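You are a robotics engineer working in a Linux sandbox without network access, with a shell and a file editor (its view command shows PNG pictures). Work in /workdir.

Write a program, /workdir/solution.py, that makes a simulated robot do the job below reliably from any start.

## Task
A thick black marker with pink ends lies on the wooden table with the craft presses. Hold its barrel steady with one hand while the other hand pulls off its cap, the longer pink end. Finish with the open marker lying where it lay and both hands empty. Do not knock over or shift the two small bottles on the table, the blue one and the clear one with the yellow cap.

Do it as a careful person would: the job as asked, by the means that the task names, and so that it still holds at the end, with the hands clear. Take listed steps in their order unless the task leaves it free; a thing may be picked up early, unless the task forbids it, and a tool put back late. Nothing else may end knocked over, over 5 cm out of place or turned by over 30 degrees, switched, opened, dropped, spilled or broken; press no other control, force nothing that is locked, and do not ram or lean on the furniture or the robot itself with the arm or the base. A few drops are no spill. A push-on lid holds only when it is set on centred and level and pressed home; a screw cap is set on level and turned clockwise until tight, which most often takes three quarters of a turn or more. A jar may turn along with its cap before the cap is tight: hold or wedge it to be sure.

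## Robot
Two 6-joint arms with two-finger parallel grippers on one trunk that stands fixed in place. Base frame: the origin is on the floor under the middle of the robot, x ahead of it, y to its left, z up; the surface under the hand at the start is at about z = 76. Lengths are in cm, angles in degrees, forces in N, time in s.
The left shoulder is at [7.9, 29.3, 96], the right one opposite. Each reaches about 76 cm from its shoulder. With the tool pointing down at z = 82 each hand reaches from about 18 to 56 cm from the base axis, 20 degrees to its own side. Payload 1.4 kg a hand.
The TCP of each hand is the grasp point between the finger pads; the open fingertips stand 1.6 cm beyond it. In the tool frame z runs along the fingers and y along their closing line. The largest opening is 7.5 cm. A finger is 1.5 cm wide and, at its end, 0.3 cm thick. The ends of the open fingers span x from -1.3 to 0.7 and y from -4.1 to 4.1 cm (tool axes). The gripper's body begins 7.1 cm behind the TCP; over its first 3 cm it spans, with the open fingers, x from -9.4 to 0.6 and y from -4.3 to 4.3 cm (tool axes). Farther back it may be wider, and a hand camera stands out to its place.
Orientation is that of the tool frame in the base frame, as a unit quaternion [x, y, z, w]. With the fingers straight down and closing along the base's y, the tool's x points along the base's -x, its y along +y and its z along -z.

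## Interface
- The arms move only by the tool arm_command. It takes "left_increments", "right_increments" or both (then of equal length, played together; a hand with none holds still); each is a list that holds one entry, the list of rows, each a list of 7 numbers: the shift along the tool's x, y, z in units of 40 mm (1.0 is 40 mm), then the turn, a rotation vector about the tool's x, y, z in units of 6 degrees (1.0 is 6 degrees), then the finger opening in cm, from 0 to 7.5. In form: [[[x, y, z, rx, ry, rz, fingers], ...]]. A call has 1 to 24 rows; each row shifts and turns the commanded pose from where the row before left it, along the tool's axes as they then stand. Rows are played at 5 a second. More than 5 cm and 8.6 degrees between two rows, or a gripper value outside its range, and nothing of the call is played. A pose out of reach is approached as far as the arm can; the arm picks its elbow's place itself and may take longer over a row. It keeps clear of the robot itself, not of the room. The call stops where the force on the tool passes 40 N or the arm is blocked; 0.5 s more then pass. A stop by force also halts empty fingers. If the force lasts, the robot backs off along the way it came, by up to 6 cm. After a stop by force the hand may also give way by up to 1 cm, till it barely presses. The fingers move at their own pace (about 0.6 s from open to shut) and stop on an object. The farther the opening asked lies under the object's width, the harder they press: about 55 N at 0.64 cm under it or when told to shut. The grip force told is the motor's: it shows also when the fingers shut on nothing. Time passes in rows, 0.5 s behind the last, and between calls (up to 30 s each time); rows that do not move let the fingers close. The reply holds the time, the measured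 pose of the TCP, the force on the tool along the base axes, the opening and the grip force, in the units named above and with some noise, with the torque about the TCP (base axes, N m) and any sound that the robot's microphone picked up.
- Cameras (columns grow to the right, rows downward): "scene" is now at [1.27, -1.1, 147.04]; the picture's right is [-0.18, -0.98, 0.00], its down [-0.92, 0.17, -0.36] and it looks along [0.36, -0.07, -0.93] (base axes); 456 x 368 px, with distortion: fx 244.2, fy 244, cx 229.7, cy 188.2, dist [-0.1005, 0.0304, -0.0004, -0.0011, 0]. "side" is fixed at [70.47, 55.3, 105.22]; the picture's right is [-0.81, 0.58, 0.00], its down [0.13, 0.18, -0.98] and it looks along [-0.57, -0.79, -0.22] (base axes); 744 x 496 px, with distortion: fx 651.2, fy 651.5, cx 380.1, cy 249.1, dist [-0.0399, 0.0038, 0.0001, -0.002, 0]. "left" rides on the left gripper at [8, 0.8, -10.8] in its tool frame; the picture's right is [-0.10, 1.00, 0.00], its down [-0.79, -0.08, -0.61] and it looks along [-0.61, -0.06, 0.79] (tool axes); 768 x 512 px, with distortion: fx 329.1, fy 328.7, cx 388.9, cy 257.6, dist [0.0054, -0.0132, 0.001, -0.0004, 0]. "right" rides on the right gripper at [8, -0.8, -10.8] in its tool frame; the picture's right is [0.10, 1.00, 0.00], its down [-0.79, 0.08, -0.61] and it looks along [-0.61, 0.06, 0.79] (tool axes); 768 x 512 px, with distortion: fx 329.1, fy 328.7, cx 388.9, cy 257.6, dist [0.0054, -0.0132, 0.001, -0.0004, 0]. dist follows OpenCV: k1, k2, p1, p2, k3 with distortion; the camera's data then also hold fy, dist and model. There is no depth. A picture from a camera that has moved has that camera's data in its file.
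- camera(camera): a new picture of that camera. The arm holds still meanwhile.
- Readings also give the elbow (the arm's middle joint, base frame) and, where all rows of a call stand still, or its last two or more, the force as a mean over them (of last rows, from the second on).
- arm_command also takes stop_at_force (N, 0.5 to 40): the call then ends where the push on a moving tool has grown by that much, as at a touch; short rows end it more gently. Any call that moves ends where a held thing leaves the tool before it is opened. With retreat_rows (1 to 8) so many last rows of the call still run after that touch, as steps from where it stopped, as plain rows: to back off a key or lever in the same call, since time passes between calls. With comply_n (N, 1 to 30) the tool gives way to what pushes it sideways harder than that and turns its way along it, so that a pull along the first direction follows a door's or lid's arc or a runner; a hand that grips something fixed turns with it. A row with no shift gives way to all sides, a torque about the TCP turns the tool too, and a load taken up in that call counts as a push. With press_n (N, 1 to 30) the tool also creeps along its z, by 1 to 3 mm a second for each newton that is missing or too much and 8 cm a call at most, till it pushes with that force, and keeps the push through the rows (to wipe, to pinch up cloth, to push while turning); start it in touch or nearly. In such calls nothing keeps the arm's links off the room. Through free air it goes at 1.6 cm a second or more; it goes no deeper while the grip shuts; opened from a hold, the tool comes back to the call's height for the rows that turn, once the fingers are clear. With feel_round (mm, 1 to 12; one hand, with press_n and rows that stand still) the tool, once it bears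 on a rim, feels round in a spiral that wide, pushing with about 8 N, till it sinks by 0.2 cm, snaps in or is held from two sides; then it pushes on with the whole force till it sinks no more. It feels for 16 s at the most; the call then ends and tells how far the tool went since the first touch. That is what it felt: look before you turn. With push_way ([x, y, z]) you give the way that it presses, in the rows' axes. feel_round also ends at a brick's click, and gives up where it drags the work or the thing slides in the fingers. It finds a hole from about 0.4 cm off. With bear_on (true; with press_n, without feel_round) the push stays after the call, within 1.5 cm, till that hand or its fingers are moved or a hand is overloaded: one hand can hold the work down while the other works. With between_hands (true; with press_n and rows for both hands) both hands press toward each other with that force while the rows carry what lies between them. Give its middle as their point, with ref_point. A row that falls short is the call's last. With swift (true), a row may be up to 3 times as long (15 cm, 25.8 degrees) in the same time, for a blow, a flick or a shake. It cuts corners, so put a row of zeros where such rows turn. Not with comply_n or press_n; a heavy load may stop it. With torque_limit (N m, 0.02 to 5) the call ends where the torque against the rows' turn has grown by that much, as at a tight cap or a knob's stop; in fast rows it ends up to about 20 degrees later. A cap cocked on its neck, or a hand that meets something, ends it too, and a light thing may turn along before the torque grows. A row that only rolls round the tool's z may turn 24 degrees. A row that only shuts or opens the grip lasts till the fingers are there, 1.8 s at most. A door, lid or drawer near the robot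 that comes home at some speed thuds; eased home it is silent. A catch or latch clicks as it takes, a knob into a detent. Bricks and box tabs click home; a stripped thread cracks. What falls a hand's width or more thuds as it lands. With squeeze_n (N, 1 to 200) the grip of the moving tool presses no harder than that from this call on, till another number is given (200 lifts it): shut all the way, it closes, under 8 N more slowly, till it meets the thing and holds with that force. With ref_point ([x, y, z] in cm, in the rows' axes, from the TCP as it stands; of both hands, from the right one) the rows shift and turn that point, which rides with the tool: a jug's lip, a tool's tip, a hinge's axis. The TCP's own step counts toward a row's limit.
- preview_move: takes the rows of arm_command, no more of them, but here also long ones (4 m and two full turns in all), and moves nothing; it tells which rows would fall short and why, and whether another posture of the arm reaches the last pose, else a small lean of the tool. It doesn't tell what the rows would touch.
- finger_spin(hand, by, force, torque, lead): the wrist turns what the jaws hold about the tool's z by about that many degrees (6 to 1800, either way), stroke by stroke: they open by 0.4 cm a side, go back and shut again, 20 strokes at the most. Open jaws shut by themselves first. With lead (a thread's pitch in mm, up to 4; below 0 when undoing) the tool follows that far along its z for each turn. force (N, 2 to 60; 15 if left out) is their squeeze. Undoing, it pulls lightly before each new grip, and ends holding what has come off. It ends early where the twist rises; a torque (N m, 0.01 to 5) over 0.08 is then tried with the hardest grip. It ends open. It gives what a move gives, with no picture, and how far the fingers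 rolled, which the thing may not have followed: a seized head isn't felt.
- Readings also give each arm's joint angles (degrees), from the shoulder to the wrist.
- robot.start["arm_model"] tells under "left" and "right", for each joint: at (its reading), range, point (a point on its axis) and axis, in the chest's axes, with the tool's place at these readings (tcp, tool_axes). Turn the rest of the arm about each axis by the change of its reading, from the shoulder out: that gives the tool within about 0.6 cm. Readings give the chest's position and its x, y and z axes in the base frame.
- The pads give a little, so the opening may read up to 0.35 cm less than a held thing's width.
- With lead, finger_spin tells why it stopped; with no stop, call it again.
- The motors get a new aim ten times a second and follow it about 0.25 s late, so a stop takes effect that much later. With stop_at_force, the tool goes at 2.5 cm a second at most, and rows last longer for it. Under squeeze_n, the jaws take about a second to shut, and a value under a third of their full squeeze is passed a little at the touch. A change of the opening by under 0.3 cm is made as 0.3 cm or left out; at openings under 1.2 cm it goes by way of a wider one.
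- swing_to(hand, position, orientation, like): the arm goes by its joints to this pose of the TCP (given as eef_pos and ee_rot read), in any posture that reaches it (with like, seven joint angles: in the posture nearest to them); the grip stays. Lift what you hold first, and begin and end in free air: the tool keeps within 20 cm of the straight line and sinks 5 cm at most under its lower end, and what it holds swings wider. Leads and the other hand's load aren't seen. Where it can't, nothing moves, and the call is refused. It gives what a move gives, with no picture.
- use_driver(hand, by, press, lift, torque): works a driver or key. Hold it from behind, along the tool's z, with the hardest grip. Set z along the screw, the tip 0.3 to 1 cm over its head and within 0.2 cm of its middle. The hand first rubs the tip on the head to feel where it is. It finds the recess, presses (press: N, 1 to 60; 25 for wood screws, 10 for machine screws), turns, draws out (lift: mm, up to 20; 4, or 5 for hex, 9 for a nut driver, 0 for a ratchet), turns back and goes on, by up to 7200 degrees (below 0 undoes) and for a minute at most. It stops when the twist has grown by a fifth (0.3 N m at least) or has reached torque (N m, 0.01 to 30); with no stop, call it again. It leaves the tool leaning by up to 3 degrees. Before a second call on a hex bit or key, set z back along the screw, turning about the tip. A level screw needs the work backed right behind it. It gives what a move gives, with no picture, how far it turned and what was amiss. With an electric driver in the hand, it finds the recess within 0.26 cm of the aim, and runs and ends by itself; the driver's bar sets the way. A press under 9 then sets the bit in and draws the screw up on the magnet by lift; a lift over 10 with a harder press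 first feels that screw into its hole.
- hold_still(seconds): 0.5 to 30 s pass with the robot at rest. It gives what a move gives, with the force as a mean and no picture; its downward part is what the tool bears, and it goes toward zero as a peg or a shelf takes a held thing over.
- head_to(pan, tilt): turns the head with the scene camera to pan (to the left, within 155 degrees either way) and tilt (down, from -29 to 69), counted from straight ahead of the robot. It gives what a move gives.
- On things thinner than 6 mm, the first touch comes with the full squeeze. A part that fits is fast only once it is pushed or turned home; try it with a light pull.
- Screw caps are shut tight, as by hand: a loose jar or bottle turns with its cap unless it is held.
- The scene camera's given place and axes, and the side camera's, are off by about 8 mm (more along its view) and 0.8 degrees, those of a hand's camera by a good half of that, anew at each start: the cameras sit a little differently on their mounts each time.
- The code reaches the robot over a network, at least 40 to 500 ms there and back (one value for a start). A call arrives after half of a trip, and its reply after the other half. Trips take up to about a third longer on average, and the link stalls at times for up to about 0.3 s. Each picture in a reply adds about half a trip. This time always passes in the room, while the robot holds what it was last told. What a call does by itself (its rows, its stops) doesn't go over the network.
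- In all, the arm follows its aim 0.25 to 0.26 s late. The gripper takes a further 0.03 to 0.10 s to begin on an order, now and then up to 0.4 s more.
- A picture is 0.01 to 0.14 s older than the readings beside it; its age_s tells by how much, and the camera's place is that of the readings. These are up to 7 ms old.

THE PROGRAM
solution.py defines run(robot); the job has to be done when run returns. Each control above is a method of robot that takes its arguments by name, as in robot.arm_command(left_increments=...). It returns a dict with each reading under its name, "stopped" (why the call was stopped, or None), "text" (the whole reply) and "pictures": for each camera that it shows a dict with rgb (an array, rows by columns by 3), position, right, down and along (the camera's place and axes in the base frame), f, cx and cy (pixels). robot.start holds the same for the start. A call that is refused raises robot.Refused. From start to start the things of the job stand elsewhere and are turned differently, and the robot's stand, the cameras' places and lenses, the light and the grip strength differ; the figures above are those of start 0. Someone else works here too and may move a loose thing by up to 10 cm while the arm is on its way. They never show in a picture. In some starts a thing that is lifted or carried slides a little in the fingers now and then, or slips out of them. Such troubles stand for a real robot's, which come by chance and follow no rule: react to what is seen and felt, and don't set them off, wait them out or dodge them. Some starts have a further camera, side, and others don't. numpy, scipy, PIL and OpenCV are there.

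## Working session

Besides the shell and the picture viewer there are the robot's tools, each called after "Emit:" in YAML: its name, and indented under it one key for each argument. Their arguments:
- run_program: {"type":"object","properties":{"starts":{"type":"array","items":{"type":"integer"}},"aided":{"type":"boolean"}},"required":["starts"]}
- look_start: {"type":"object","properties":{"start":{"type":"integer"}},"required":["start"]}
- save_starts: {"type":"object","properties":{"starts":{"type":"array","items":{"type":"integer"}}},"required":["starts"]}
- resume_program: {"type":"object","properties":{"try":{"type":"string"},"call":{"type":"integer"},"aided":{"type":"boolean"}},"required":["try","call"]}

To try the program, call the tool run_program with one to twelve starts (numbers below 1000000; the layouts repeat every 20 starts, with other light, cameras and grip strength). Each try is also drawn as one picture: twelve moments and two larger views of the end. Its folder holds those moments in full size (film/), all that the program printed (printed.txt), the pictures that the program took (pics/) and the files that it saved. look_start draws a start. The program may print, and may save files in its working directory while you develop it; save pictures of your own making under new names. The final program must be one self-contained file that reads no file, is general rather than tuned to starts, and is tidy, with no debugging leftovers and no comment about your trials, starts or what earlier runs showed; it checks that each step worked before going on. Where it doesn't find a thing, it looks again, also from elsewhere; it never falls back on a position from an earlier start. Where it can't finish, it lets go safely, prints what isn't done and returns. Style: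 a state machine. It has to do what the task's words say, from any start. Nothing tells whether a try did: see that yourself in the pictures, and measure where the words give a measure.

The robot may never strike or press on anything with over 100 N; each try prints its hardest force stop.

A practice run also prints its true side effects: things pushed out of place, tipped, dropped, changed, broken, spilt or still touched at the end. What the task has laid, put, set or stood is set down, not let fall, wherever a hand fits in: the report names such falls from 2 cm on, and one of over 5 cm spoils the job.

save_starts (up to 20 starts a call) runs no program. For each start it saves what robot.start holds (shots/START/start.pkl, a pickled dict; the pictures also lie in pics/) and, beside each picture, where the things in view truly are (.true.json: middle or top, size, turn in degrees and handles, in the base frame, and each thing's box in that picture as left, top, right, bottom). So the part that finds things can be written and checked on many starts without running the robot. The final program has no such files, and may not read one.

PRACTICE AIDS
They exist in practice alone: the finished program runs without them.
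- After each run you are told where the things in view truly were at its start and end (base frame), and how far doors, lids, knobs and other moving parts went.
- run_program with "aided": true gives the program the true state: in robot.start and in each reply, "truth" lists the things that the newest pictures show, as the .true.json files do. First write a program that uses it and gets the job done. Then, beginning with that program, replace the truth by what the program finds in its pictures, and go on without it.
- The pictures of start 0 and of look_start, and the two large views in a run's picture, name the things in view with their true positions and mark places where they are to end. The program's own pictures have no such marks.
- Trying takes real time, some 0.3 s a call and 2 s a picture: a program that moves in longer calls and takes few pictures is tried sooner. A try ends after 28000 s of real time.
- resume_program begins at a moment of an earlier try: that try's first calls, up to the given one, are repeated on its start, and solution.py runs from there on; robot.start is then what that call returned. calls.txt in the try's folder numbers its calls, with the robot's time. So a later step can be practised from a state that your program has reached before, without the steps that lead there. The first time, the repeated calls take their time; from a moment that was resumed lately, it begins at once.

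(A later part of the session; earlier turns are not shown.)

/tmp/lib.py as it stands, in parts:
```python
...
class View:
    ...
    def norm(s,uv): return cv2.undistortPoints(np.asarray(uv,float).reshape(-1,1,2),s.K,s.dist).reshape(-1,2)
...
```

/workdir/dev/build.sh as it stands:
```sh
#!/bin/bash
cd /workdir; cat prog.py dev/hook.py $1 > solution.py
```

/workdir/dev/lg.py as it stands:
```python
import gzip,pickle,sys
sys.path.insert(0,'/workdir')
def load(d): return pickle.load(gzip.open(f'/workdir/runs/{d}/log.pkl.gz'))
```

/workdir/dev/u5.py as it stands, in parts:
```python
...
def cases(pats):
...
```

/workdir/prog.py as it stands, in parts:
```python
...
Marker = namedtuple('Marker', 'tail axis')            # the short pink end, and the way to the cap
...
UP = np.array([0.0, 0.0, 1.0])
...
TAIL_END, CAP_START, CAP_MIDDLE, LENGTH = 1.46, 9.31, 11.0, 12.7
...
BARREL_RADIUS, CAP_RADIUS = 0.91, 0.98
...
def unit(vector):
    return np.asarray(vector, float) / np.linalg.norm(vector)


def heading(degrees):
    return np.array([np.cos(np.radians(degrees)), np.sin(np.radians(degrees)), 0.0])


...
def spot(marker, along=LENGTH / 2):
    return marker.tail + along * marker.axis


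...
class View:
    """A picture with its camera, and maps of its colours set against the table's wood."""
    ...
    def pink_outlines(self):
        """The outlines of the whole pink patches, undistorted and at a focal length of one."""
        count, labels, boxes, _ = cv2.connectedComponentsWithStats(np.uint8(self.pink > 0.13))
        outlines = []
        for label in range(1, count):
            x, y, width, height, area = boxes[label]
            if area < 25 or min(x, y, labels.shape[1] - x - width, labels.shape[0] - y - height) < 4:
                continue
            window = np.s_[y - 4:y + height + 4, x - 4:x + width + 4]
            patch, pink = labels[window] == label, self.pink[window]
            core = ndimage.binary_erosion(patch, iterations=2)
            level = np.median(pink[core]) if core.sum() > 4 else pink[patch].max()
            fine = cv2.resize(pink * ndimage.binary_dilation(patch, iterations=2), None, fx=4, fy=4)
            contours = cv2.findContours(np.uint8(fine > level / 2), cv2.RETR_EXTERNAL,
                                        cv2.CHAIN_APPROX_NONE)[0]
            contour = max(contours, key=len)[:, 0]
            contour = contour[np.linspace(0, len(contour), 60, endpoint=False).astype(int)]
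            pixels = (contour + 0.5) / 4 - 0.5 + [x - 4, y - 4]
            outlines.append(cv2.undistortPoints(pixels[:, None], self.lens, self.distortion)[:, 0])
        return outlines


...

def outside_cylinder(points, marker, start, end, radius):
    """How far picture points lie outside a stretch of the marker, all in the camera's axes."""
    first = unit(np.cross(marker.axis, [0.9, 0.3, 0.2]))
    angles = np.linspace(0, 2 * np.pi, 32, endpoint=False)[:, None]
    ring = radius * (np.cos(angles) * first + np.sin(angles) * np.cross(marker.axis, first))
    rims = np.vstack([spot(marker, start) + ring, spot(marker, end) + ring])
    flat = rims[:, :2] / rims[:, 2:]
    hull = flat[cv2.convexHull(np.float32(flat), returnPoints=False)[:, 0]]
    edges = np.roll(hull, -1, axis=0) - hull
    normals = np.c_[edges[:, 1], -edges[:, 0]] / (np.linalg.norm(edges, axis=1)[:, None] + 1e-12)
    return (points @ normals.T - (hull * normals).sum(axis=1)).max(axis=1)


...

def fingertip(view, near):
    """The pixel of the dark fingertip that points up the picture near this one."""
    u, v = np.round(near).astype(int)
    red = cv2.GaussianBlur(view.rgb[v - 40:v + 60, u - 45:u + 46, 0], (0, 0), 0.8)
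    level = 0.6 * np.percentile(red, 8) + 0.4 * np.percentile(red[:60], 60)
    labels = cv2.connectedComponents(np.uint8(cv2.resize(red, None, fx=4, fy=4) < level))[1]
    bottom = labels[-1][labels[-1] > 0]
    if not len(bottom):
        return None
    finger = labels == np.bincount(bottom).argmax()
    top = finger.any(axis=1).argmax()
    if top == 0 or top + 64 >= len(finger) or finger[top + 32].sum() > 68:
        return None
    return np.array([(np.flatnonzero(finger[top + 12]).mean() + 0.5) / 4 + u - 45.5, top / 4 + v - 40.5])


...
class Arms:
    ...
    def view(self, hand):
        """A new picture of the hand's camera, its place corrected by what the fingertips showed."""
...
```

```bash
cd /workdir; cp prog.py dev/prog_v2.py; python3 - <<'E'
s=open('prog.py').read()
a=s.index("def outside_cylinder("); b=s.index("def fingertip(")
s=s[:a]+'''def rims(marker, start, end, radius):
    """Where the rims of a stretch of the marker, given in the camera's axes, are in the picture."""
    first = unit(np.cross(marker.axis, [0.9, 0.3, 0.2]))
    angles = np.linspace(0, 2 * np.pi, 64, endpoint=False)[:, None]
    ring = radius * (np.cos(angles) * first + np.sin(angles) * np.cross(marker.axis, first))
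    points = np.vstack([spot(marker, start) + ring, spot(marker, end) + ring])
    return points[:, :2] / points[:, 2:]


def fit_marker(view, guess):
    """The capped marker near the guess, fitted in space to how far its pink ends reach in each way."""
    side = unit(np.cross(UP, guess.axis))

    def varied(change):
        return Marker(guess.tail + change[:3], unit(guess.axis + change[3] * side + change[4] * UP))

    def seen(marker):
        return Marker((marker.tail - view.position) @ view.axes, marker.axis @ view.axes)

    stretches = (0, TAIL_END, BARREL_RADIUS), (CAP_START, LENGTH, CAP_RADIUS)
    ends = [rims(seen(guess), *stretch).mean(axis=0) for stretch in stretches]
    ways = np.array([heading(degrees)[:2] for degrees in range(0, 360, 10)])
    onward = ways @ unit(ends[1] - ends[0])
    camera_along = (view.position - guess.tail) @ guess.axis
    # The barrel hides the inner side of an end that lies beyond it.
    free_ways = (ways[(onward < -0.2) | (camera_along < TAIL_END)],
                 ways[(onward > 0.2) | (camera_along > CAP_START)])

    def misfit(change, *outlines):
        marker = seen(varied(change))
        errors = [(outline @ free.T).max(axis=0) - (rims(marker, *stretch) @ free.T).max(axis=0)
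                  for outline, stretch, free in zip(outlines, stretches, free_ways)]
        return np.concatenate(errors) * view.focal - 0.35          # blur widens a patch a little

    def unlikeness(pair):
        tail_off, cap_off = (outline.mean(axis=0) - end for outline, end in zip(pair, ends))
        return 2 * np.linalg.norm(tail_off - cap_off) + np.linalg.norm(tail_off)

    for pair in sorted(permutations(view.pink_outlines(), 2), key=unlikeness)[:3]:
        fit = least_squares(misfit, np.zeros(5), args=pair, loss='soft_l1', f_scale=0.5,
                            x_scale=[1, 1, 1, 0.1, 0.1], max_nfev=60)
        if np.abs(fit.fun).mean() < 0.7:
            return varied(fit.x)
    return None


'''+s[b:]
s=s.replace('''            contour = max(contours, key=len)[:, 0]
            contour = contour[np.linspace(0, len(contour), 60, endpoint=False).astype(int)]
            pixels = (contour + 0.5) / 4 - 0.5 + [x - 4, y - 4]
            outlines.append(cv2.undistortPoints(pixels[:, None], self.lens, self.distortion)[:, 0])
''','''            pixels = (max(contours, key=len) + 0.5) / 4 - 0.5 + [x - 4, y - 4]
            outlines.append(cv2.undistortPoints(pixels, self.lens, self.distortion)[:, 0])
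''')
open('prog.py','w').write(s)
E
cat > /tmp/t4.py <<'E'
import sys; sys.path.insert(0,'/workdir/dev')
from u5 import *
import prog_v2 as Q
rng=np.random.default_rng(0)
ls=P.least_squares;S=[]
def f(*a,**k):
    x=ls(*a,**k); S.append((round(float(np.abs(x.fun).mean()),2),round(float(x.fun.mean()),2),x.nfev)); return x
P.least_squares=f
D=[];n=0
for d,i,h,r,g in cases(sys.argv[1:]):
    v=P.View(r['pictures'][h]);w=Q.View(r['pictures'][h])
    for k in range(4):
        gg=P.Marker(g.tail+rng.normal(0,1.3,3),P.unit(g.axis+rng.normal(0,.07,3)));n+=1
        S.clear();a=P.fit_marker(v,gg)
        if a is None or len(S)>1: print(d,i,h,round(v.position[2]-79.1,1),S)
        if a is None: continue
        o=Q.fit_marker(w,a); along=2.5 if h=='right' else 11.75
        if o: D.append(np.r_[h=='left',v.position[2]-79.1,P.spot(a,along)-P.spot(o,along),57.3*(a.axis-o.axis)[[0,2]],S[-1]])
a=np.array(D);print(n,len(a))
for h in (0,1):
    for lo,hi in((12,30),(6.3,12),(0,6.3)):
        b=a[(a[:,0]==h)&(a[:,1]>lo)&(a[:,1]<=hi)][:,2:]; print(h,lo,len(b),b.mean(0),b.std(0),np.abs(b).max(0))
E
time python3 /tmp/t4.py '010*' '011*'
```

```text
011_start24 15 left 9.0 [(1.06, -0.0, 32), (0.17, -0.05, 18)]
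011_start24 18 left 5.2 [(0.8, 0.32, 25), (0.19, -0.04, 21)]
011_start24 18 left 5.2 [(2.17, -0.43, 56), (0.18, -0.04, 17)]
011_start26 15 left 8.3 [(3.62, -2.76, 49), (0.17, -0.05, 19)]
011_start32 31 right 8.0 [(2.49, -0.04, 22), (2.86, 0.26, 25), (0.22, -0.05, 20)]
200 200
0 12 36 [-0.01  0.15 -0.14  0.03  0.2   0.16 -0.01 14.94] [0.01 0.04 0.03 0.04 0.09 0.02 0.01 2.28] [ 0.03  0.23  0.2   0.13  0.32  0.2   0.03 19.  ]
0 6.3 32 [-0.    0.05 -0.04  0.01  0.05  0.19 -0.02 16.34] [0.   0.01 0.01 0.06 0.04 0.03 0.02 1.95] [ 0.01  0.07  0.06  0.16  0.14  0.26  0.07 22.  ]
0 0 32 [-0.01  0.04 -0.03 -0.03  0.02  0.23 -0.03 16.19] [0.   0.02 0.01 0.08 0.04 0.06 0.04 2.74] [ 0.01  0.06  0.04  0.2   0.08  0.41  0.16 25.  ]
1 12 36 [-0.   -0.13 -0.1   0.03 -0.21  0.14 -0.02 15.5 ] [0.01 0.07 0.06 0.08 0.14 0.03 0.01 2.83] [ 0.02  0.24  0.18  0.19  0.36  0.22  0.06 23.  ]
1 6.3 32 [ 0.   -0.04 -0.03  0.02 -0.06  0.16 -0.03 17.56] [0.01 0.03 0.02 0.1  0.08 0.04 0.03 2.97] [ 0.01  0.08  0.06  0.27  0.18  0.28  0.11 25.  ]
1 0 32 [-0.   -0.01 -0.01 -0.05  0.06  0.29 -0.09 16.84] [0.   0.04 0.02 0.16 0.11 0.07 0.05 2.49] [ 0.01  0.07  0.04  0.35  0.31  0.4   0.2  26.  ]
real	0m18.767s
user	0m19.023s
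sys	0m0.424s
```

```bash
cd /workdir; python3 - <<'E'
s=open('prog.py').read()
old=s[s.index("    for pair in sorted(permutations(view.pink_outlines(), 2), key=unlikeness)[:3]:"):s.index("def fingertip(")]
new='''    fits = [least_squares(misfit, np.zeros(5), args=pair, loss='soft_l1', f_scale=0.5,
                          x_scale=[1, 1, 1, 0.1, 0.1], max_nfev=40)
            for pair in sorted(permutations(view.pink_outlines(), 2), key=unlikeness)[:4]]
    best = min(fits, key=lambda fit: fit.cost, default=None)
    return varied(best.x) if best is not None and np.abs(best.fun).mean() < 0.7 else None


'''
s=s.replace(old,new).replace("* view.focal - 0.35          # blur","* view.focal - 0.3           # blur")
open('prog.py','w').write(s)
E
sed -i 's/if a is None or len(S)>1/if a is None/; s/S\[-1\]\])/min(S)])/' /tmp/t4.py; time python3 /tmp/t4.py '010*' '011*'; dev/build.sh
```

```text
200 200
0 12 36 [-0.01  0.1  -0.08  0.02  0.12  0.15 -0.01 14.86] [0.01 0.04 0.03 0.04 0.09 0.02 0.01 2.77] [ 0.02  0.17  0.15  0.11  0.24  0.19  0.03 21.  ]
0 6.3 32 [-0.    0.03 -0.03  0.01  0.02  0.18 -0.02 16.62] [0.   0.01 0.01 0.05 0.04 0.03 0.02 1.8 ] [ 0.01  0.05  0.04  0.15  0.11  0.26  0.07 21.  ]
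0 0 32 [-0.    0.02 -0.01 -0.03  0.01  0.23 -0.02 16.47] [0.   0.02 0.01 0.08 0.04 0.06 0.04 3.19] [ 0.01  0.04  0.02  0.2   0.07  0.41  0.16 25.  ]
1 12 36 [ 0.   -0.06 -0.05  0.03 -0.15  0.14 -0.02 15.17] [0.01 0.07 0.06 0.07 0.14 0.03 0.01 2.43] [ 0.02  0.17  0.13  0.18  0.3   0.21  0.06 23.  ]
1 6.3 32 [ 0.   -0.02 -0.01  0.02 -0.04  0.16 -0.03 17.66] [0.01 0.03 0.02 0.09 0.08 0.04 0.03 3.08] [ 0.01  0.06  0.05  0.27  0.16  0.27  0.11 26.  ]
1 0 32 [ 0.    0.01  0.   -0.05  0.07  0.28 -0.09 17.31] [0.   0.04 0.02 0.16 0.11 0.07 0.05 2.65] [ 0.    0.09  0.06  0.35  0.33  0.4   0.19 24.  ]
real	0m48.905s
user	0m49.181s
sys	0m0.367s
```

Emit:
run_program:
  starts: [42,47,49,50,51,54,56,57,58,59]
  aided: true

```text
start 42: the program ran to its end; ended at 64 s after 41 calls; force stops 0; side effects: none; picture: runs/012_start42/film.png
truly, at the start (base frame, cm): art marker middle [33.0, 1.1, 77.0], turned 180.0 degrees; ink refill bottle middle [36.4, -26.4, 82.4], turned 101.0 degrees; sample bottle middle [39.0, 20.0, 80.1], turned 180.0 degrees; lid middle [39.0, 20.0, 83.8], turned 180.0 degrees; lid middle [36.4, -26.4, 88.3], turned 101.0 degrees; marker cap middle [33.0, 6.2, 77.0], turned 180.0 degrees; gift tag middle [52.0, 21.0, 76.0], turned -94.0 degrees; mushroom postcard middle [55.0, 7.5, 76.0], turned -180.0 degrees; carded strawberry bag middle [55.0, -19.5, 76.2], turned -91.0 degrees; cat postcard middle [55.0, -5.0, 76.0], turned 179.0 degrees; stamp card middle [52.0, 33.0, 76.0], turned -89.0 degrees; carded bear bag middle [55.0, -32.0, 76.2], turned -92.0 degrees; gift tag middle [63.0, 21.0, 76.0], turned -85.0 degrees; stamp card middle [63.0, 33.0, 76.0], turned -93.0 degrees; heart badge middle [50.5, -46.5, 76.3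], turned 161.0 degrees; red ink pad middle [51.0, 48.0, 76.7], turned -90.0 degrees
truly, at the end (base frame, cm): art marker middle [33.1, 1.5, 76.9], turned -180.0 degrees; ink refill bottle middle [36.4, -26.4, 82.4], turned 101.0 degrees; sample bottle middle [39.0, 20.0, 80.1], turned 180.0 degrees; lid middle [36.4, -26.4, 88.3], turned 101.0 degrees; red ink pad middle [51.0, 48.0, 76.7], turned -90.0 degrees; heart badge middle [50.5, -46.5, 76.3], turned 161.0 degrees; mushroom badge middle [50.5, -55.0, 76.3], turned 151.0 degrees; cloud sticker pack middle [31.0, 76.6, 76.9], turned -90.0 degrees; lid middle [39.0, 20.0, 83.8], turned 180.0 degrees; stamp card middle [52.0, 33.0, 76.0], turned -89.0 degrees; finished work tray middle [35.0, -77.0, 77.7], turned -90.0 degrees; fish badge middle [59.0, -46.5, 76.3], turned 155.0 degrees; pencil middle [58.0, 59.0, 76.3], turned 178.0 degrees; cat badge middle [59.0, -55.0, 76.3], turned -166.0 degrees; thank you stamp middle [62.0, 48.0, 79.7], turned -90.0 degrees; pencil middle [58.0, 62.6, 76.3], turned -178.0 degrees
Done: the cap is off and the open marker lies where it lay.

start 47: the program ran to its end; ended at 56 s after 41 calls; force stops 0; side effects: none; picture: runs/012_start47/film.png
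truly, at the start (base frame, cm): art marker middle [33.0, 1.1, 77.0], turned 180.0 degrees; ink refill bottle middle [31.9, -31.7, 82.4], turned -27.0 degrees; sample bottle middle [39.0, 20.0, 80.1], turned 180.0 degrees; lid middle [39.0, 20.0, 83.8], turned 180.0 degrees; lid middle [31.9, -31.7, 88.3], turned -27.0 degrees; marker cap middle [33.0, 6.2, 77.0], turned 180.0 degrees; gift tag middle [52.0, 21.0, 76.0], turned -94.0 degrees; mushroom postcard middle [55.0, 7.5, 76.0], turned -180.0 degrees; carded strawberry bag middle [55.0, -19.5, 76.2], turned -91.0 degrees; cat postcard middle [55.0, -5.0, 76.0], turned 179.0 degrees; stamp card middle [52.0, 33.0, 76.0], turned -89.0 degrees; carded bear bag middle [55.0, -32.0, 76.2], turned -92.0 degrees; gift tag middle [63.0, 21.0, 76.0], turned -85.0 degrees; stamp card middle [63.0, 33.0, 76.0], turned -93.0 degrees; heart badge middle [50.5, -46.5, 76.3], turned 161.0 degrees; red ink pad middle [51.0, 48.0, 76.7], turned -90.0 degrees
truly, at the end (base frame, cm): art marker middle [33.6, 1.3, 76.9], turned 180.0 degrees; ink refill bottle middle [31.9, -31.7, 82.4], turned -27.0 degrees; sample bottle middle [39.0, 20.0, 80.1], turned 180.0 degrees; lid middle [31.9, -31.7, 88.3], turned -27.0 degrees; red ink pad middle [51.0, 48.0, 76.7], turned -90.0 degrees; heart badge middle [50.5, -46.5, 76.3], turned 161.0 degrees; mushroom badge middle [50.5, -55.0, 76.3], turned 151.0 degrees; lid middle [39.0, 20.0, 83.8], turned 180.0 degrees; stamp card middle [52.0, 33.0, 76.0], turned -89.0 degrees; cloud sticker pack middle [31.0, 76.6, 76.9], turned -90.0 degrees; fish badge middle [59.0, -46.5, 76.3], turned 155.0 degrees; pencil middle [58.0, 59.0, 76.3], turned 178.0 degrees; finished work tray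 middle [35.0, -77.0, 77.7], turned -90.0 degrees; cat badge middle [59.0, -55.0, 76.3], turned -166.0 degrees; thank you stamp middle [62.0, 48.0, 79.7], turned -90.0 degrees; carded bear bag middle [55.0, -32.0, 76.2], turned -92.0 degrees
Done: the cap is off and the open marker lies where it lay.

start 49: the program ran to its end; ended at 57 s after 41 calls; force stops 0; side effects: none; picture: runs/012_start49/film.png
truly, at the start (base frame, cm): art marker middle [33.0, 1.1, 77.0], turned 180.0 degrees; ink refill bottle middle [37.6, -42.6, 82.4], turned 111.0 degrees; sample bottle middle [39.0, 20.0, 80.1], turned 180.0 degrees; lid middle [39.0, 20.0, 83.8], turned 180.0 degrees; marker cap middle [33.0, 6.2, 77.0], turned 180.0 degrees; gift tag middle [52.0, 21.0, 76.0], turned -94.0 degrees; mushroom postcard middle [55.0, 7.5, 76.0], turned -180.0 degrees; lid middle [37.6, -42.6, 88.3], turned 111.0 degrees; stamp card middle [52.0, 33.0, 76.0], turned -89.0 degrees; gift tag middle [63.0, 21.0, 76.0], turned -85.0 degrees; cat postcard middle [55.0, -5.0, 76.0], turned 179.0 degrees; carded strawberry bag middle [55.0, -19.5, 76.2], turned -91.0 degrees; carded bear bag middle [55.0, -32.0, 76.2], turned -92.0 degrees; stamp card middle [63.0, 33.0, 76.0], turned -93.0 degrees; red ink pad middle [51.0, 48.0, 76.7], turned -90.0 degrees; heart badge middle [50.5, -46.5, 76.3], turned 161.0 degrees
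truly, at the end (base frame, cm): art marker middle [32.8, 1.4, 76.9], turned -179.0 degrees; ink refill bottle middle [37.6, -42.6, 82.4], turned 111.0 degrees; sample bottle middle [39.0, 20.0, 80.1], turned 180.0 degrees; lid middle [37.6, -42.6, 88.3], turned 111.0 degrees; heart badge middle [50.5, -46.5, 76.3], turned 161.0 degrees; red ink pad middle [51.0, 48.0, 76.7], turned -90.0 degrees; mushroom badge middle [50.5, -55.0, 76.3], turned 151.0 degrees; cloud sticker pack middle [31.0, 76.6, 76.9], turned -90.0 degrees; stamp card middle [52.0, 33.0, 76.0], turned -89.0 degrees; lid middle [39.0, 20.0, 83.8], turned 180.0 degrees; finished work tray middle [35.0, -77.0, 77.7], turned -90.0 degrees; fish badge middle [59.0, -46.5, 76.3], turned 155.0 degrees; pencil middle [58.0, 59.0, 76.3], turned 178.0 degrees; cat badge middle [59.0, -55.0, 76.3], turned -166.0 degrees; pencil middle [58.0, 62.6, 76.3], turned -178.0 degrees; thank you stamp middle [62.0, 48.0, 79.7], turned -90.0 degrees
Done: the cap is off and the open marker lies where it lay.

start 50: the program ran to its end; ended at 55 s after 40 calls; force stops 0; side effects: none; picture: runs/012_start50/film.png
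truly, at the start (base frame, cm): art marker middle [38.0, 1.1, 77.0], turned 180.0 degrees; ink refill bottle middle [30.7, -25.2, 82.4], turned -131.0 degrees; sample bottle middle [44.0, 20.0, 80.1], turned 180.0 degrees; lid middle [44.0, 20.0, 83.8], turned 180.0 degrees; lid middle [30.7, -25.2, 88.3], turned -131.0 degrees; marker cap middle [38.0, 6.2, 77.0], turned 180.0 degrees; gift tag middle [57.0, 21.0, 76.0], turned -94.0 degrees; stamp card middle [57.0, 33.0, 76.0], turned -89.0 degrees; mushroom postcard middle [60.0, 7.5, 76.0], turned -180.0 degrees; gift tag middle [68.0, 21.0, 76.0], turned -85.0 degrees; cat postcard middle [60.0, -5.0, 76.0], turned 179.0 degrees; carded strawberry bag middle [60.0, -19.5, 76.2], turned -91.0 degrees; stamp card middle [68.0, 33.0, 76.0], turned -93.0 degrees; red ink pad middle [56.0, 48.0, 76.7], turned -90.0 degrees; carded bear bag middle [60.0, -32.0, 76.2], turned -92.0 degrees
truly, at the end (base frame, cm): art marker middle [38.1, 1.2, 76.9], turned -179.0 degrees; ink refill bottle middle [30.7, -25.2, 82.4], turned -131.0 degrees; sample bottle middle [44.0, 20.0, 80.1], turned 180.0 degrees; lid middle [30.7, -25.2, 88.3], turned -131.0 degrees; heart badge middle [55.5, -46.5, 76.3], turned 161.0 degrees; mushroom badge middle [55.5, -55.0, 76.3], turned 151.0 degrees; red ink pad middle [56.0, 48.0, 76.7], turned -90.0 degrees; cloud sticker pack middle [36.0, 76.6, 76.9], turned -90.0 degrees; finished work tray middle [40.0, -77.0, 77.7], turned -90.0 degrees; lid middle [44.0, 20.0, 83.8], turned 180.0 degrees; stamp card middle [57.0, 33.0, 76.0], turned -89.0 degrees; restock tray middle [36.0, 82.0, 77.0], turned -90.0 degrees; fish badge middle [64.0, -46.5, 76.3], turned 155.0 degrees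; cat badge middle [64.0, -55.0, 76.3], turned -166.0 degrees; pencil middle [63.0, 59.0, 76.3], turned 178.0 degrees; carded bear bag middle [60.0, -32.0, 76.2], turned -92.0 degrees
Done: the cap is off and the open marker lies where it lay.

start 51: the program ran to its end; ended at 61 s after 40 calls; force stops 0; side effects: none; picture: runs/012_start51/film.png
truly, at the start (base frame, cm): art marker middle [33.0, 1.1, 77.0], turned 180.0 degrees; ink refill bottle middle [31.5, -37.0, 82.4], turned 32.0 degrees; sample bottle middle [39.0, 20.0, 80.1], turned 180.0 degrees; lid middle [39.0, 20.0, 83.8], turned 180.0 degrees; marker cap middle [33.0, 6.2, 77.0], turned 180.0 degrees; gift tag middle [52.0, 21.0, 76.0], turned -94.0 degrees; lid middle [31.5, -37.0, 88.3], turned 32.0 degrees; mushroom postcard middle [55.0, 7.5, 76.0], turned -180.0 degrees; stamp card middle [52.0, 33.0, 76.0], turned -89.0 degrees; carded strawberry bag middle [55.0, -19.5, 76.2], turned -91.0 degrees; cat postcard middle [55.0, -5.0, 76.0], turned 179.0 degrees; gift tag middle [63.0, 21.0, 76.0], turned -85.0 degrees; stamp card middle [63.0, 33.0, 76.0], turned -93.0 degrees; carded bear bag middle [55.0, -32.0, 76.2], turned -92.0 degrees; red ink pad middle [51.0, 48.0, 76.7], turned -90.0 degrees; thank you stamp middle [62.0, 48.0, 79.7], turned -90.0 degrees
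truly, at the end (base frame, cm): art marker middle [32.6, 1.2, 76.9], turned -179.0 degrees; ink refill bottle middle [31.5, -37.0, 82.4], turned 32.0 degrees; sample bottle middle [39.0, 20.0, 80.1], turned 180.0 degrees; lid middle [31.5, -37.0, 88.3], turned 32.0 degrees; red ink pad middle [51.0, 48.0, 76.7], turned -90.0 degrees; heart badge middle [50.5, -46.5, 76.3], turned 161.0 degrees; mushroom badge middle [50.5, -55.0, 76.3], turned 151.0 degrees; lid middle [39.0, 20.0, 83.8], turned 180.0 degrees; stamp card middle [52.0, 33.0, 76.0], turned -89.0 degrees; cloud sticker pack middle [31.0, 76.6, 76.9], turned -90.0 degrees; finished work tray middle [35.0, -77.0, 77.7], turned -90.0 degrees; pencil middle [58.0, 59.0, 76.3], turned 178.0 degrees; fish badge middle [59.0, -46.5, 76.3], turned 155.0 degrees; cat badge middle [59.0, -55.0, 76.3], turned -166.0 degrees; thank you stamp middle [62.0, 48.0, 79.7], turned -90.0 degrees; pencil middle [58.0, 62.6, 76.3], turned -178.0 degrees
Done: the cap is off and the open marker lies where it lay.

start 54: the program ran to its end; ended at 76 s after 41 calls; force stops 0; side effects: none; picture: runs/012_start54/film.png
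truly, at the start (base frame, cm): art marker middle [33.0, 1.1, 77.0], turned 180.0 degrees; ink refill bottle middle [36.9, -39.2, 82.4], turned 74.0 degrees; sample bottle middle [39.0, 20.0, 80.1], turned 180.0 degrees; lid middle [39.0, 20.0, 83.8], turned 180.0 degrees; marker cap middle [33.0, 6.2, 77.0], turned 180.0 degrees; lid middle [36.9, -39.2, 88.3], turned 74.0 degrees; gift tag middle [52.0, 21.0, 76.0], turned -94.0 degrees; carded strawberry bag middle [55.0, -19.5, 76.2], turned -91.0 degrees; mushroom postcard middle [55.0, 7.5, 76.0], turned -180.0 degrees; stamp card middle [52.0, 33.0, 76.0], turned -89.0 degrees; cat postcard middle [55.0, -5.0, 76.0], turned 179.0 degrees; carded bear bag middle [55.0, -32.0, 76.2], turned -92.0 degrees; gift tag middle [63.0, 21.0, 76.0], turned -85.0 degrees; stamp card middle [63.0, 33.0, 76.0], turned -93.0 degrees; heart badge middle [50.5, -46.5, 76.3], turned 161.0 degrees; red ink pad middle [51.0, 48.0, 76.7], turned -90.0 degrees
truly, at the end (base frame, cm): art marker middle [32.9, 1.1, 76.9], turned 180.0 degrees; ink refill bottle middle [36.9, -39.2, 82.4], turned 74.0 degrees; sample bottle middle [39.0, 20.0, 80.1], turned 180.0 degrees; lid middle [36.9, -39.2, 88.3], turned 74.0 degrees; heart badge middle [50.5, -46.5, 76.3], turned 161.0 degrees; red ink pad middle [51.0, 48.0, 76.7], turned -90.0 degrees; mushroom badge middle [50.5, -55.0, 76.3], turned 151.0 degrees; lid middle [39.0, 20.0, 83.8], turned 180.0 degrees; stamp card middle [52.0, 33.0, 76.0], turned -89.0 degrees; cloud sticker pack middle [31.0, 76.6, 76.9], turned -90.0 degrees; fish badge middle [59.0, -46.5, 76.3], turned 155.0 degrees; cat badge middle [59.0, -55.0, 76.3], turned -166.0 degrees; finished work tray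 middle [35.0, -77.0, 77.7], turned -90.0 degrees; pencil middle [58.0, 59.0, 76.3], turned 178.0 degrees; thank you stamp middle [62.0, 48.0, 79.7], turned -90.0 degrees; carded bear bag middle [55.0, -32.0, 76.2], turned -92.0 degrees
Done: the cap is off and the open marker lies where it lay.

start 56: the program ran to its end; ended at 60 s after 41 calls; force stops 0; side effects: none; picture: runs/012_start56/film.png
truly, at the start (base frame, cm): art marker middle [33.0, 1.1, 77.0], turned 180.0 degrees; ink refill bottle middle [39.2, -27.9, 82.4], turned -137.0 degrees; sample bottle middle [39.0, 20.0, 80.1], turned 180.0 degrees; lid middle [39.2, -27.9, 88.3], turned -137.0 degrees; lid middle [39.0, 20.0, 83.8], turned 180.0 degrees; marker cap middle [33.0, 6.2, 77.0], turned 180.0 degrees; carded strawberry bag middle [55.0, -19.5, 76.2], turned -91.0 degrees; cat postcard middle [55.0, -5.0, 76.0], turned 179.0 degrees; gift tag middle [52.0, 21.0, 76.0], turned -94.0 degrees; carded bear bag middle [55.0, -32.0, 76.2], turned -92.0 degrees; mushroom postcard middle [55.0, 7.5, 76.0], turned -180.0 degrees; stamp card middle [52.0, 33.0, 76.0], turned -89.0 degrees; gift tag middle [63.0, 21.0, 76.0], turned -85.0 degrees; heart badge middle [50.5, -46.5, 76.3], turned 161.0 degrees
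truly, at the end (base frame, cm): art marker middle [33.4, 1.2, 76.9], turned 179.0 degrees; ink refill bottle middle [39.2, -27.9, 82.4], turned -137.0 degrees; sample bottle middle [39.0, 20.0, 80.1], turned 180.0 degrees; lid middle [39.2, -27.9, 88.3], turned -137.0 degrees; heart badge middle [50.5, -46.5, 76.3], turned 161.0 degrees; red ink pad middle [51.0, 48.0, 76.7], turned -90.0 degrees; mushroom badge middle [50.5, -55.0, 76.3], turned 151.0 degrees; lid middle [39.0, 20.0, 83.8], turned 180.0 degrees; cloud sticker pack middle [31.0, 76.6, 76.9], turned -90.0 degrees; stamp card middle [52.0, 33.0, 76.0], turned -89.0 degrees; fish badge middle [59.0, -46.5, 76.3], turned 155.0 degrees; cat badge middle [59.0, -55.0, 76.3], turned -166.0 degrees; finished work tray middle [35.0, -77.0, 77.7], turned -90.0 degrees; pencil middle [58.0, 59.0, 76.3], turned 178.0 degrees; carded bear bag middle [55.0, -32.0, 76.2], turned -92.0 degrees; thank you stamp middle [62.0, 48.0, 79.7], turned -90.0 degrees
Done: the cap is off and the open marker lies where it lay.

start 57: the program ran to its end; ended at 72 s after 38 calls; force stops 0; side effects: none; picture: runs/012_start57/film.png
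truly, at the start (base frame, cm): art marker middle [33.0, 1.1, 77.0], turned 180.0 degrees; ink refill bottle middle [44.3, -24.2, 82.4], turned 3.0 degrees; sample bottle middle [39.0, 20.0, 80.1], turned 180.0 degrees; lid middle [44.3, -24.2, 88.3], turned 3.0 degrees; lid middle [39.0, 20.0, 83.8], turned 180.0 degrees; marker cap middle [33.0, 6.2, 77.0], turned 180.0 degrees; carded strawberry bag middle [55.0, -19.5, 76.2], turned -91.0 degrees; cat postcard middle [55.0, -5.0, 76.0], turned 179.0 degrees; carded bear bag middle [55.0, -32.0, 76.2], turned -92.0 degrees; heart badge middle [50.5, -46.5, 76.3], turned 161.0 degrees; mushroom postcard middle [55.0, 7.5, 76.0], turned -180.0 degrees; gift tag middle [52.0, 21.0, 76.0], turned -94.0 degrees; fish badge middle [59.0, -46.5, 76.3], turned 155.0 degrees; stamp card middle [52.0, 33.0, 76.0], turned -89.0 degrees; mushroom badge middle [50.5, -55.0, 76.3], turned 151.0 degrees
truly, at the end (base frame, cm): art marker middle [32.6, 1.3, 76.9], turned -179.0 degrees; ink refill bottle middle [44.3, -24.2, 82.4], turned 3.0 degrees; sample bottle middle [39.0, 20.0, 80.1], turned 180.0 degrees; red ink pad middle [51.0, 48.0, 76.7], turned -90.0 degrees; heart badge middle [50.5, -46.5, 76.3], turned 161.0 degrees; mushroom badge middle [50.5, -55.0, 76.3], turned 151.0 degrees; lid middle [44.3, -24.2, 88.3], turned 3.0 degrees; lid middle [39.0, 20.0, 83.8], turned 180.0 degrees; stamp card middle [52.0, 33.0, 76.0], turned -89.0 degrees; finished work tray middle [35.0, -77.0, 77.7], turned -90.0 degrees; pencil middle [58.0, 59.0, 76.3], turned 178.0 degrees; fish badge middle [59.0, -46.5, 76.3], turned 155.0 degrees; cat badge middle [59.0, -55.0, 76.3], turned -166.0 degrees; thank you stamp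 middle [62.0, 48.0, 79.7], turned -90.0 degrees; pencil middle [58.0, 62.6, 76.3], turned -178.0 degrees; carded bear bag middle [55.0, -32.0, 76.2], turned -92.0 degrees
Done: the cap is off and the open marker lies where it lay.

start 58: the program ran to its end; ended at 73 s after 42 calls; force stops 0; side effects: none; picture: runs/012_start58/film.png
truly, at the start (base frame, cm): art marker middle [33.0, 6.1, 77.0], turned 180.0 degrees; ink refill bottle middle [40.3, -18.5, 82.4], turned -92.0 degrees; sample bottle middle [39.0, 25.0, 80.1], turned 180.0 degrees; lid middle [39.0, 25.0, 83.8], turned 180.0 degrees; lid middle [40.3, -18.5, 88.3], turned -92.0 degrees; marker cap middle [33.0, 11.2, 77.0], turned 180.0 degrees; gift tag middle [52.0, 26.0, 76.0], turned -94.0 degrees; stamp card middle [52.0, 38.0, 76.0], turned -89.0 degrees; cat postcard middle [55.0, 0.0, 76.0], turned 179.0 degrees; carded strawberry bag middle [55.0, -14.5, 76.2], turned -91.0 degrees; mushroom postcard middle [55.0, 12.5, 76.0], turned -180.0 degrees; gift tag middle [63.0, 26.0, 76.0], turned -85.0 degrees; carded bear bag middle [55.0, -27.0, 76.2], turned -92.0 degrees; stamp card middle [63.0, 38.0, 76.0], turned -93.0 degrees; red ink pad middle [51.0, 53.0, 76.7], turned -90.0 degrees; thank you stamp middle [62.0, 53.0, 79.7], turned -90.0 degrees
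truly, at the end (base frame, cm): art marker middle [33.1, 6.1, 76.9], turned 177.0 degrees; ink refill bottle middle [40.3, -18.5, 82.4], turned -92.0 degrees; sample bottle middle [39.0, 25.0, 80.1], turned 180.0 degrees; mushroom badge middle [50.5, -50.0, 76.3], turned 151.0 degrees; red ink pad middle [51.0, 53.0, 76.7], turned -90.0 degrees; lid middle [39.0, 25.0, 83.8], turned 180.0 degrees; heart badge middle [50.5, -41.5, 76.3], turned 161.0 degrees; finished work tray middle [35.0, -72.0, 77.7], turned -90.0 degrees; stamp card middle [52.0, 38.0, 76.0], turned -89.0 degrees; lid middle [40.3, -18.5, 88.3], turned -92.0 degrees; cat badge middle [59.0, -50.0, 76.3], turned -166.0 degrees; fish badge middle [59.0, -41.5, 76.3], turned 155.0 degrees; thank you stamp middle [62.0, 53.0, 79.7], turned -90.0 degrees; pencil middle [58.0, 64.0, 76.3], turned 178.0 degrees; plain kraft notebook middle [57.0, -67.0, 76.6], turned -88.0 degrees; gift tag middle [52.0, 26.0, 76.0], turned -94.0 degrees
Done: the cap is off and the open marker lies where it lay.

start 59: the program ran to its end; ended at 63 s after 39 calls; force stops 0; side effects: none; picture: runs/012_start59/film.png
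truly, at the start (base frame, cm): art marker middle [38.0, 1.1, 77.0], turned 180.0 degrees; ink refill bottle middle [44.8, -36.1, 82.4], turned 138.0 degrees; sample bottle middle [44.0, 20.0, 80.1], turned 180.0 degrees; lid middle [44.8, -36.1, 88.3], turned 138.0 degrees; lid middle [44.0, 20.0, 83.8], turned 180.0 degrees; marker cap middle [38.0, 6.2, 77.0], turned 180.0 degrees; carded strawberry bag middle [60.0, -19.5, 76.2], turned -91.0 degrees; cat postcard middle [60.0, -5.0, 76.0], turned 179.0 degrees; carded bear bag middle [60.0, -32.0, 76.2], turned -92.0 degrees; mushroom postcard middle [60.0, 7.5, 76.0], turned -180.0 degrees; gift tag middle [57.0, 21.0, 76.0], turned -94.0 degrees; heart badge middle [55.5, -46.5, 76.3], turned 161.0 degrees; stamp card middle [57.0, 33.0, 76.0], turned -89.0 degrees
truly, at the end (base frame, cm): art marker middle [38.2, 1.2, 76.9], turned -179.0 degrees; ink refill bottle middle [44.8, -36.1, 82.4], turned 138.0 degrees; sample bottle middle [44.0, 20.0, 80.1], turned 180.0 degrees; lid middle [44.8, -36.1, 88.3], turned 138.0 degrees; heart badge middle [55.5, -46.5, 76.3], turned 161.0 degrees; red ink pad middle [56.0, 48.0, 76.7], turned -90.0 degrees; mushroom badge middle [55.5, -55.0, 76.3], turned 151.0 degrees; cloud sticker pack middle [36.0, 76.6, 76.9], turned -90.0 degrees; lid middle [44.0, 20.0, 83.8], turned 180.0 degrees; finished work tray middle [40.0, -77.0, 77.7], turned -90.0 degrees; stamp card middle [57.0, 33.0, 76.0], turned -89.0 degrees; fish badge middle [64.0, -46.5, 76.3], turned 155.0 degrees; cat badge middle [64.0, -55.0, 76.3], turned -166.0 degrees; pencil middle [63.0, 59.0, 76.3], turned 178.0 degrees; restock tray middle [36.0, 82.0, 77.0], turned -90.0 degrees; carded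 bear bag middle [60.0, -32.0, 76.2], turned -92.0 degrees
Done: the cap is off and the open marker lies where it lay.
```

View /workdir/runs/012_start58/film.png

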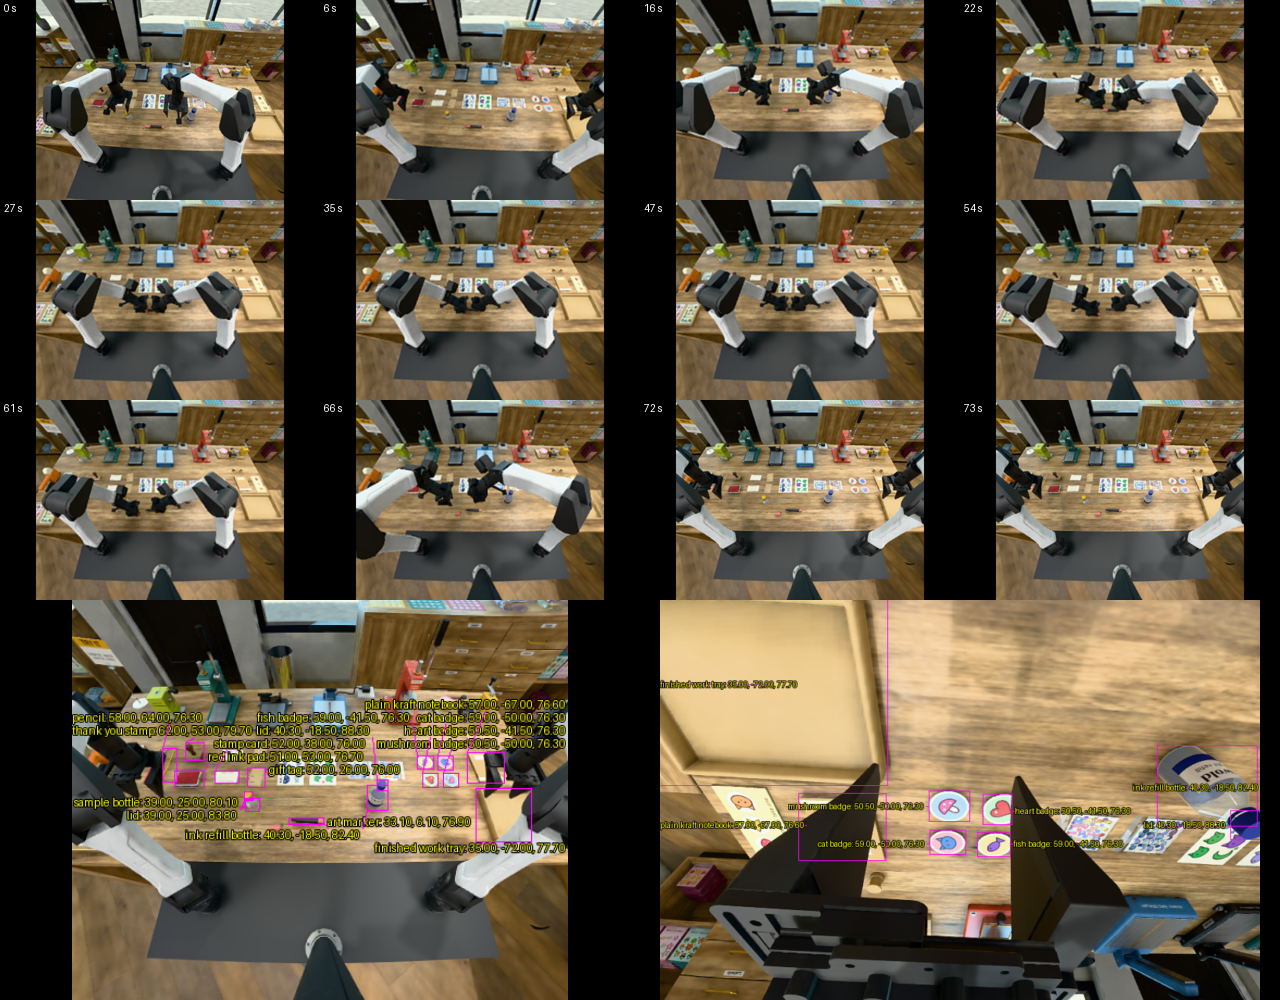

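```bash
cd /workdir; cat > dev/summ.py <<'E'
import sys,glob,os; sys.path.insert(0,'/workdir/dev')
from lg import *
import numpy as np
np.set_printoptions(precision=1,suppress=True,linewidth=200)
for d in sorted(sum([glob.glob('/workdir/runs/'+p) for p in sys.argv[1:]],[])):
    L=load(os.path.basename(d)); st=None; S={}
    for l in open(d+'/dev.txt'):
        w=l.split()
        if l[0]!=' ': st=w[0]; last=l
        elif w[0].isdigit(): S[int(w[0])]=st
    T=lambda i,n:next((t for t in L[i][2].get('truth',[]) if t['name']==n),None)
    C=lambda i,n:np.array(T(i,n)['centre']) if T(i,n) else np.full(3,np.nan)
    pull=[i for i in S if S[i]=='PULL']; sd=[i for i in S if S[i]=='SET_DOWN']
    if not pull or not sd: print(d,last);continue
    i0,i1=pull[0]-1,pull[-1]
    sp=lambda i:L[i][2]['left_eef_pos'][1]-L[i][2]['right_eef_pos'][1]
    drift=np.nanmax([np.linalg.norm((C(i,'art marker')-C(i0,'art marker'))[:2]) for i in range(i0,sd[-1]+1)])
    print(os.path.basename(d),'tugs',len(pull)-1,'spread before %.1f after %.1f'%(sp(i1-1)-sp(i0),sp(i1)-sp(i0)),L[i1][2].get('heard'),'gaps',L[i0][2]['left_finger_gap'],L[i1][2]['left_finger_gap'],L[i1][2]['right_finger_gap'],'drift %.1f'%drift,'capout',(C(i1,'marker cap')-C(i1,'art marker'))-[0,5.15,0],'drawn',C(sd[0],'marker cap')-C(sd[0],'art marker')-[0,5.15,0],'end',C(sd[-1],'marker cap')-C(i0,'marker cap'),T(sd[-1],'marker cap') and T(sd[-1],'marker cap')['yaw'],'rel z',C(sd[-3],'marker cap')[2],C(sd[-3],'art marker')[2])
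E
python3 dev/summ.py '011*' '012*'
```

```text
011_start21 tugs 4 spread before 0.7 after 2.1 pop gaps 1.93 1.91 1.78 drift 1.1 capout [0.3 1.6 0.1] drawn [-0.7  3.8  0.2] end [-2.7  4.3 -0.1] -180.0 rel z 77.1 77.0
011_start24 tugs 1 spread before 0.7 after 1.5 pop gaps 1.98 1.98 1.83 drift 0.6 capout [0.1 0.8 0. ] drawn [-0.6  3.3  0. ] end [-3.2  4.8  0. ] -179.0 rel z 77.0 77.0
011_start26 tugs 4 spread before 0.7 after 1.9 pop gaps 1.9 1.85 1.77 drift 0.6 capout [0.2 1.4 0. ] drawn [0.2 3.3 0.1] end [-1.8  5.   0. ] -176.0 rel z 77.1 77.0
011_start32 tugs 4 spread before 0.7 after 1.6 pop gaps 1.85 1.82 1.72 drift 1.3 capout [0.1 1.  0.1] drawn [-1.   3.7  0.2] end [-4.2  4.6 -0.1] 180.0 rel z 77.1 77.0
011_start33 tugs 5 spread before 0.7 after 3.3 pop gaps 2.01 1.99 1.86 drift 1.0 capout [0.5 3.2 0.1] drawn [0.5 3.5 0.1] end [-2.1  4.7 -0.1] -180.0 rel z 77.1 77.0
011_start35 tugs 6 spread before 0.7 after 3.3 pop gaps 2.0 2.0 1.86 drift 0.4 capout [0.4 3.1 0. ] drawn [0.3 3.2 0.1] end [-2.7  4.7 -0.1] -179.0 rel z 77.1 77.0
012_start42 tugs 6 spread before 0.6 after 2.5 pop gaps 1.94 1.94 1.8 drift 0.6 capout [0.3 1.9 0. ] drawn [0.4 3.4 0.1] end [-2.2  4.9 -0.1] -180.0 rel z 77.2 77.0
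012_start47 tugs 5 spread before 0.6 after 3.1 pop gaps 2.0 2.0 1.85 drift 0.9 capout [0.2 2.7 0.1] drawn [-0.5  3.4  0.1] end [-3.7  4.6 -0.1] -179.0 rel z 77.1 77.0
012_start49 tugs 5 spread before 0.6 after 2.4 pop gaps 2.02 2.0 1.86 drift 0.5 capout [0.2 2.  0. ] drawn [0.3 3.7 0.1] end [-2.1  4.9  0. ] -179.0 rel z 77.1 77.0
012_start50 tugs 4 spread before 0.7 after 3.1 pop gaps 1.98 1.98 1.85 drift 0.5 capout [0.5 2.8 0. ] drawn [0.1 3.7 0. ] end [-2.4  5.  -0.1] -180.0 rel z 77.1 77.0
012_start51 tugs 4 spread before 0.6 after 2.5 pop gaps 2.0 2.0 1.84 drift 1.1 capout [0.3 2.  0. ] drawn [-0.1  3.2  0. ] end [-3.2  4.8 -0.1] 180.0 rel z 77.1 77.0
012_start54 tugs 5 spread before 0.7 after 2.0 pop gaps 1.98 1.95 1.82 drift 0.2 capout [0.3 1.5 0.1] drawn [0.1 3.6 0.1] end [-2.9  4.9 -0.1] -180.0 rel z 77.1 77.0
012_start56 tugs 6 spread before 0.7 after 2.8 pop gaps 1.99 1.99 1.83 drift 0.4 capout [0.3 2.6 0. ] drawn [0.1 3.8 0.1] end [-2.7  4.9  0. ] -179.0 rel z 77.1 77.0
012_start57 tugs 2 spread before 0.7 after 1.5 pop gaps 2.01 2.01 1.85 drift 1.0 capout [0.3 0.8 0. ] drawn [-0.4  3.2  0. ] end [-3.1  4.3  0. ] 180.0 rel z 77.1 77.0
012_start58 tugs 6 spread before 0.7 after 2.8 pop gaps 2.02 2.0 1.86 drift 1.2 capout [0.4 2.5 0.1] drawn [-0.7  3.7  0.1] end [-3.6  4.8 -0.1] -180.0 rel z 77.1 77.0
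012_start59 tugs 3 spread before 0.7 after 3.1 pop gaps 1.95 1.92 1.79 drift 0.6 capout [0.5 2.6 0. ] drawn [0.  3.2 0.1] end [-4.   4.6  0. ] 180.0 rel z 77.2 77.0
```

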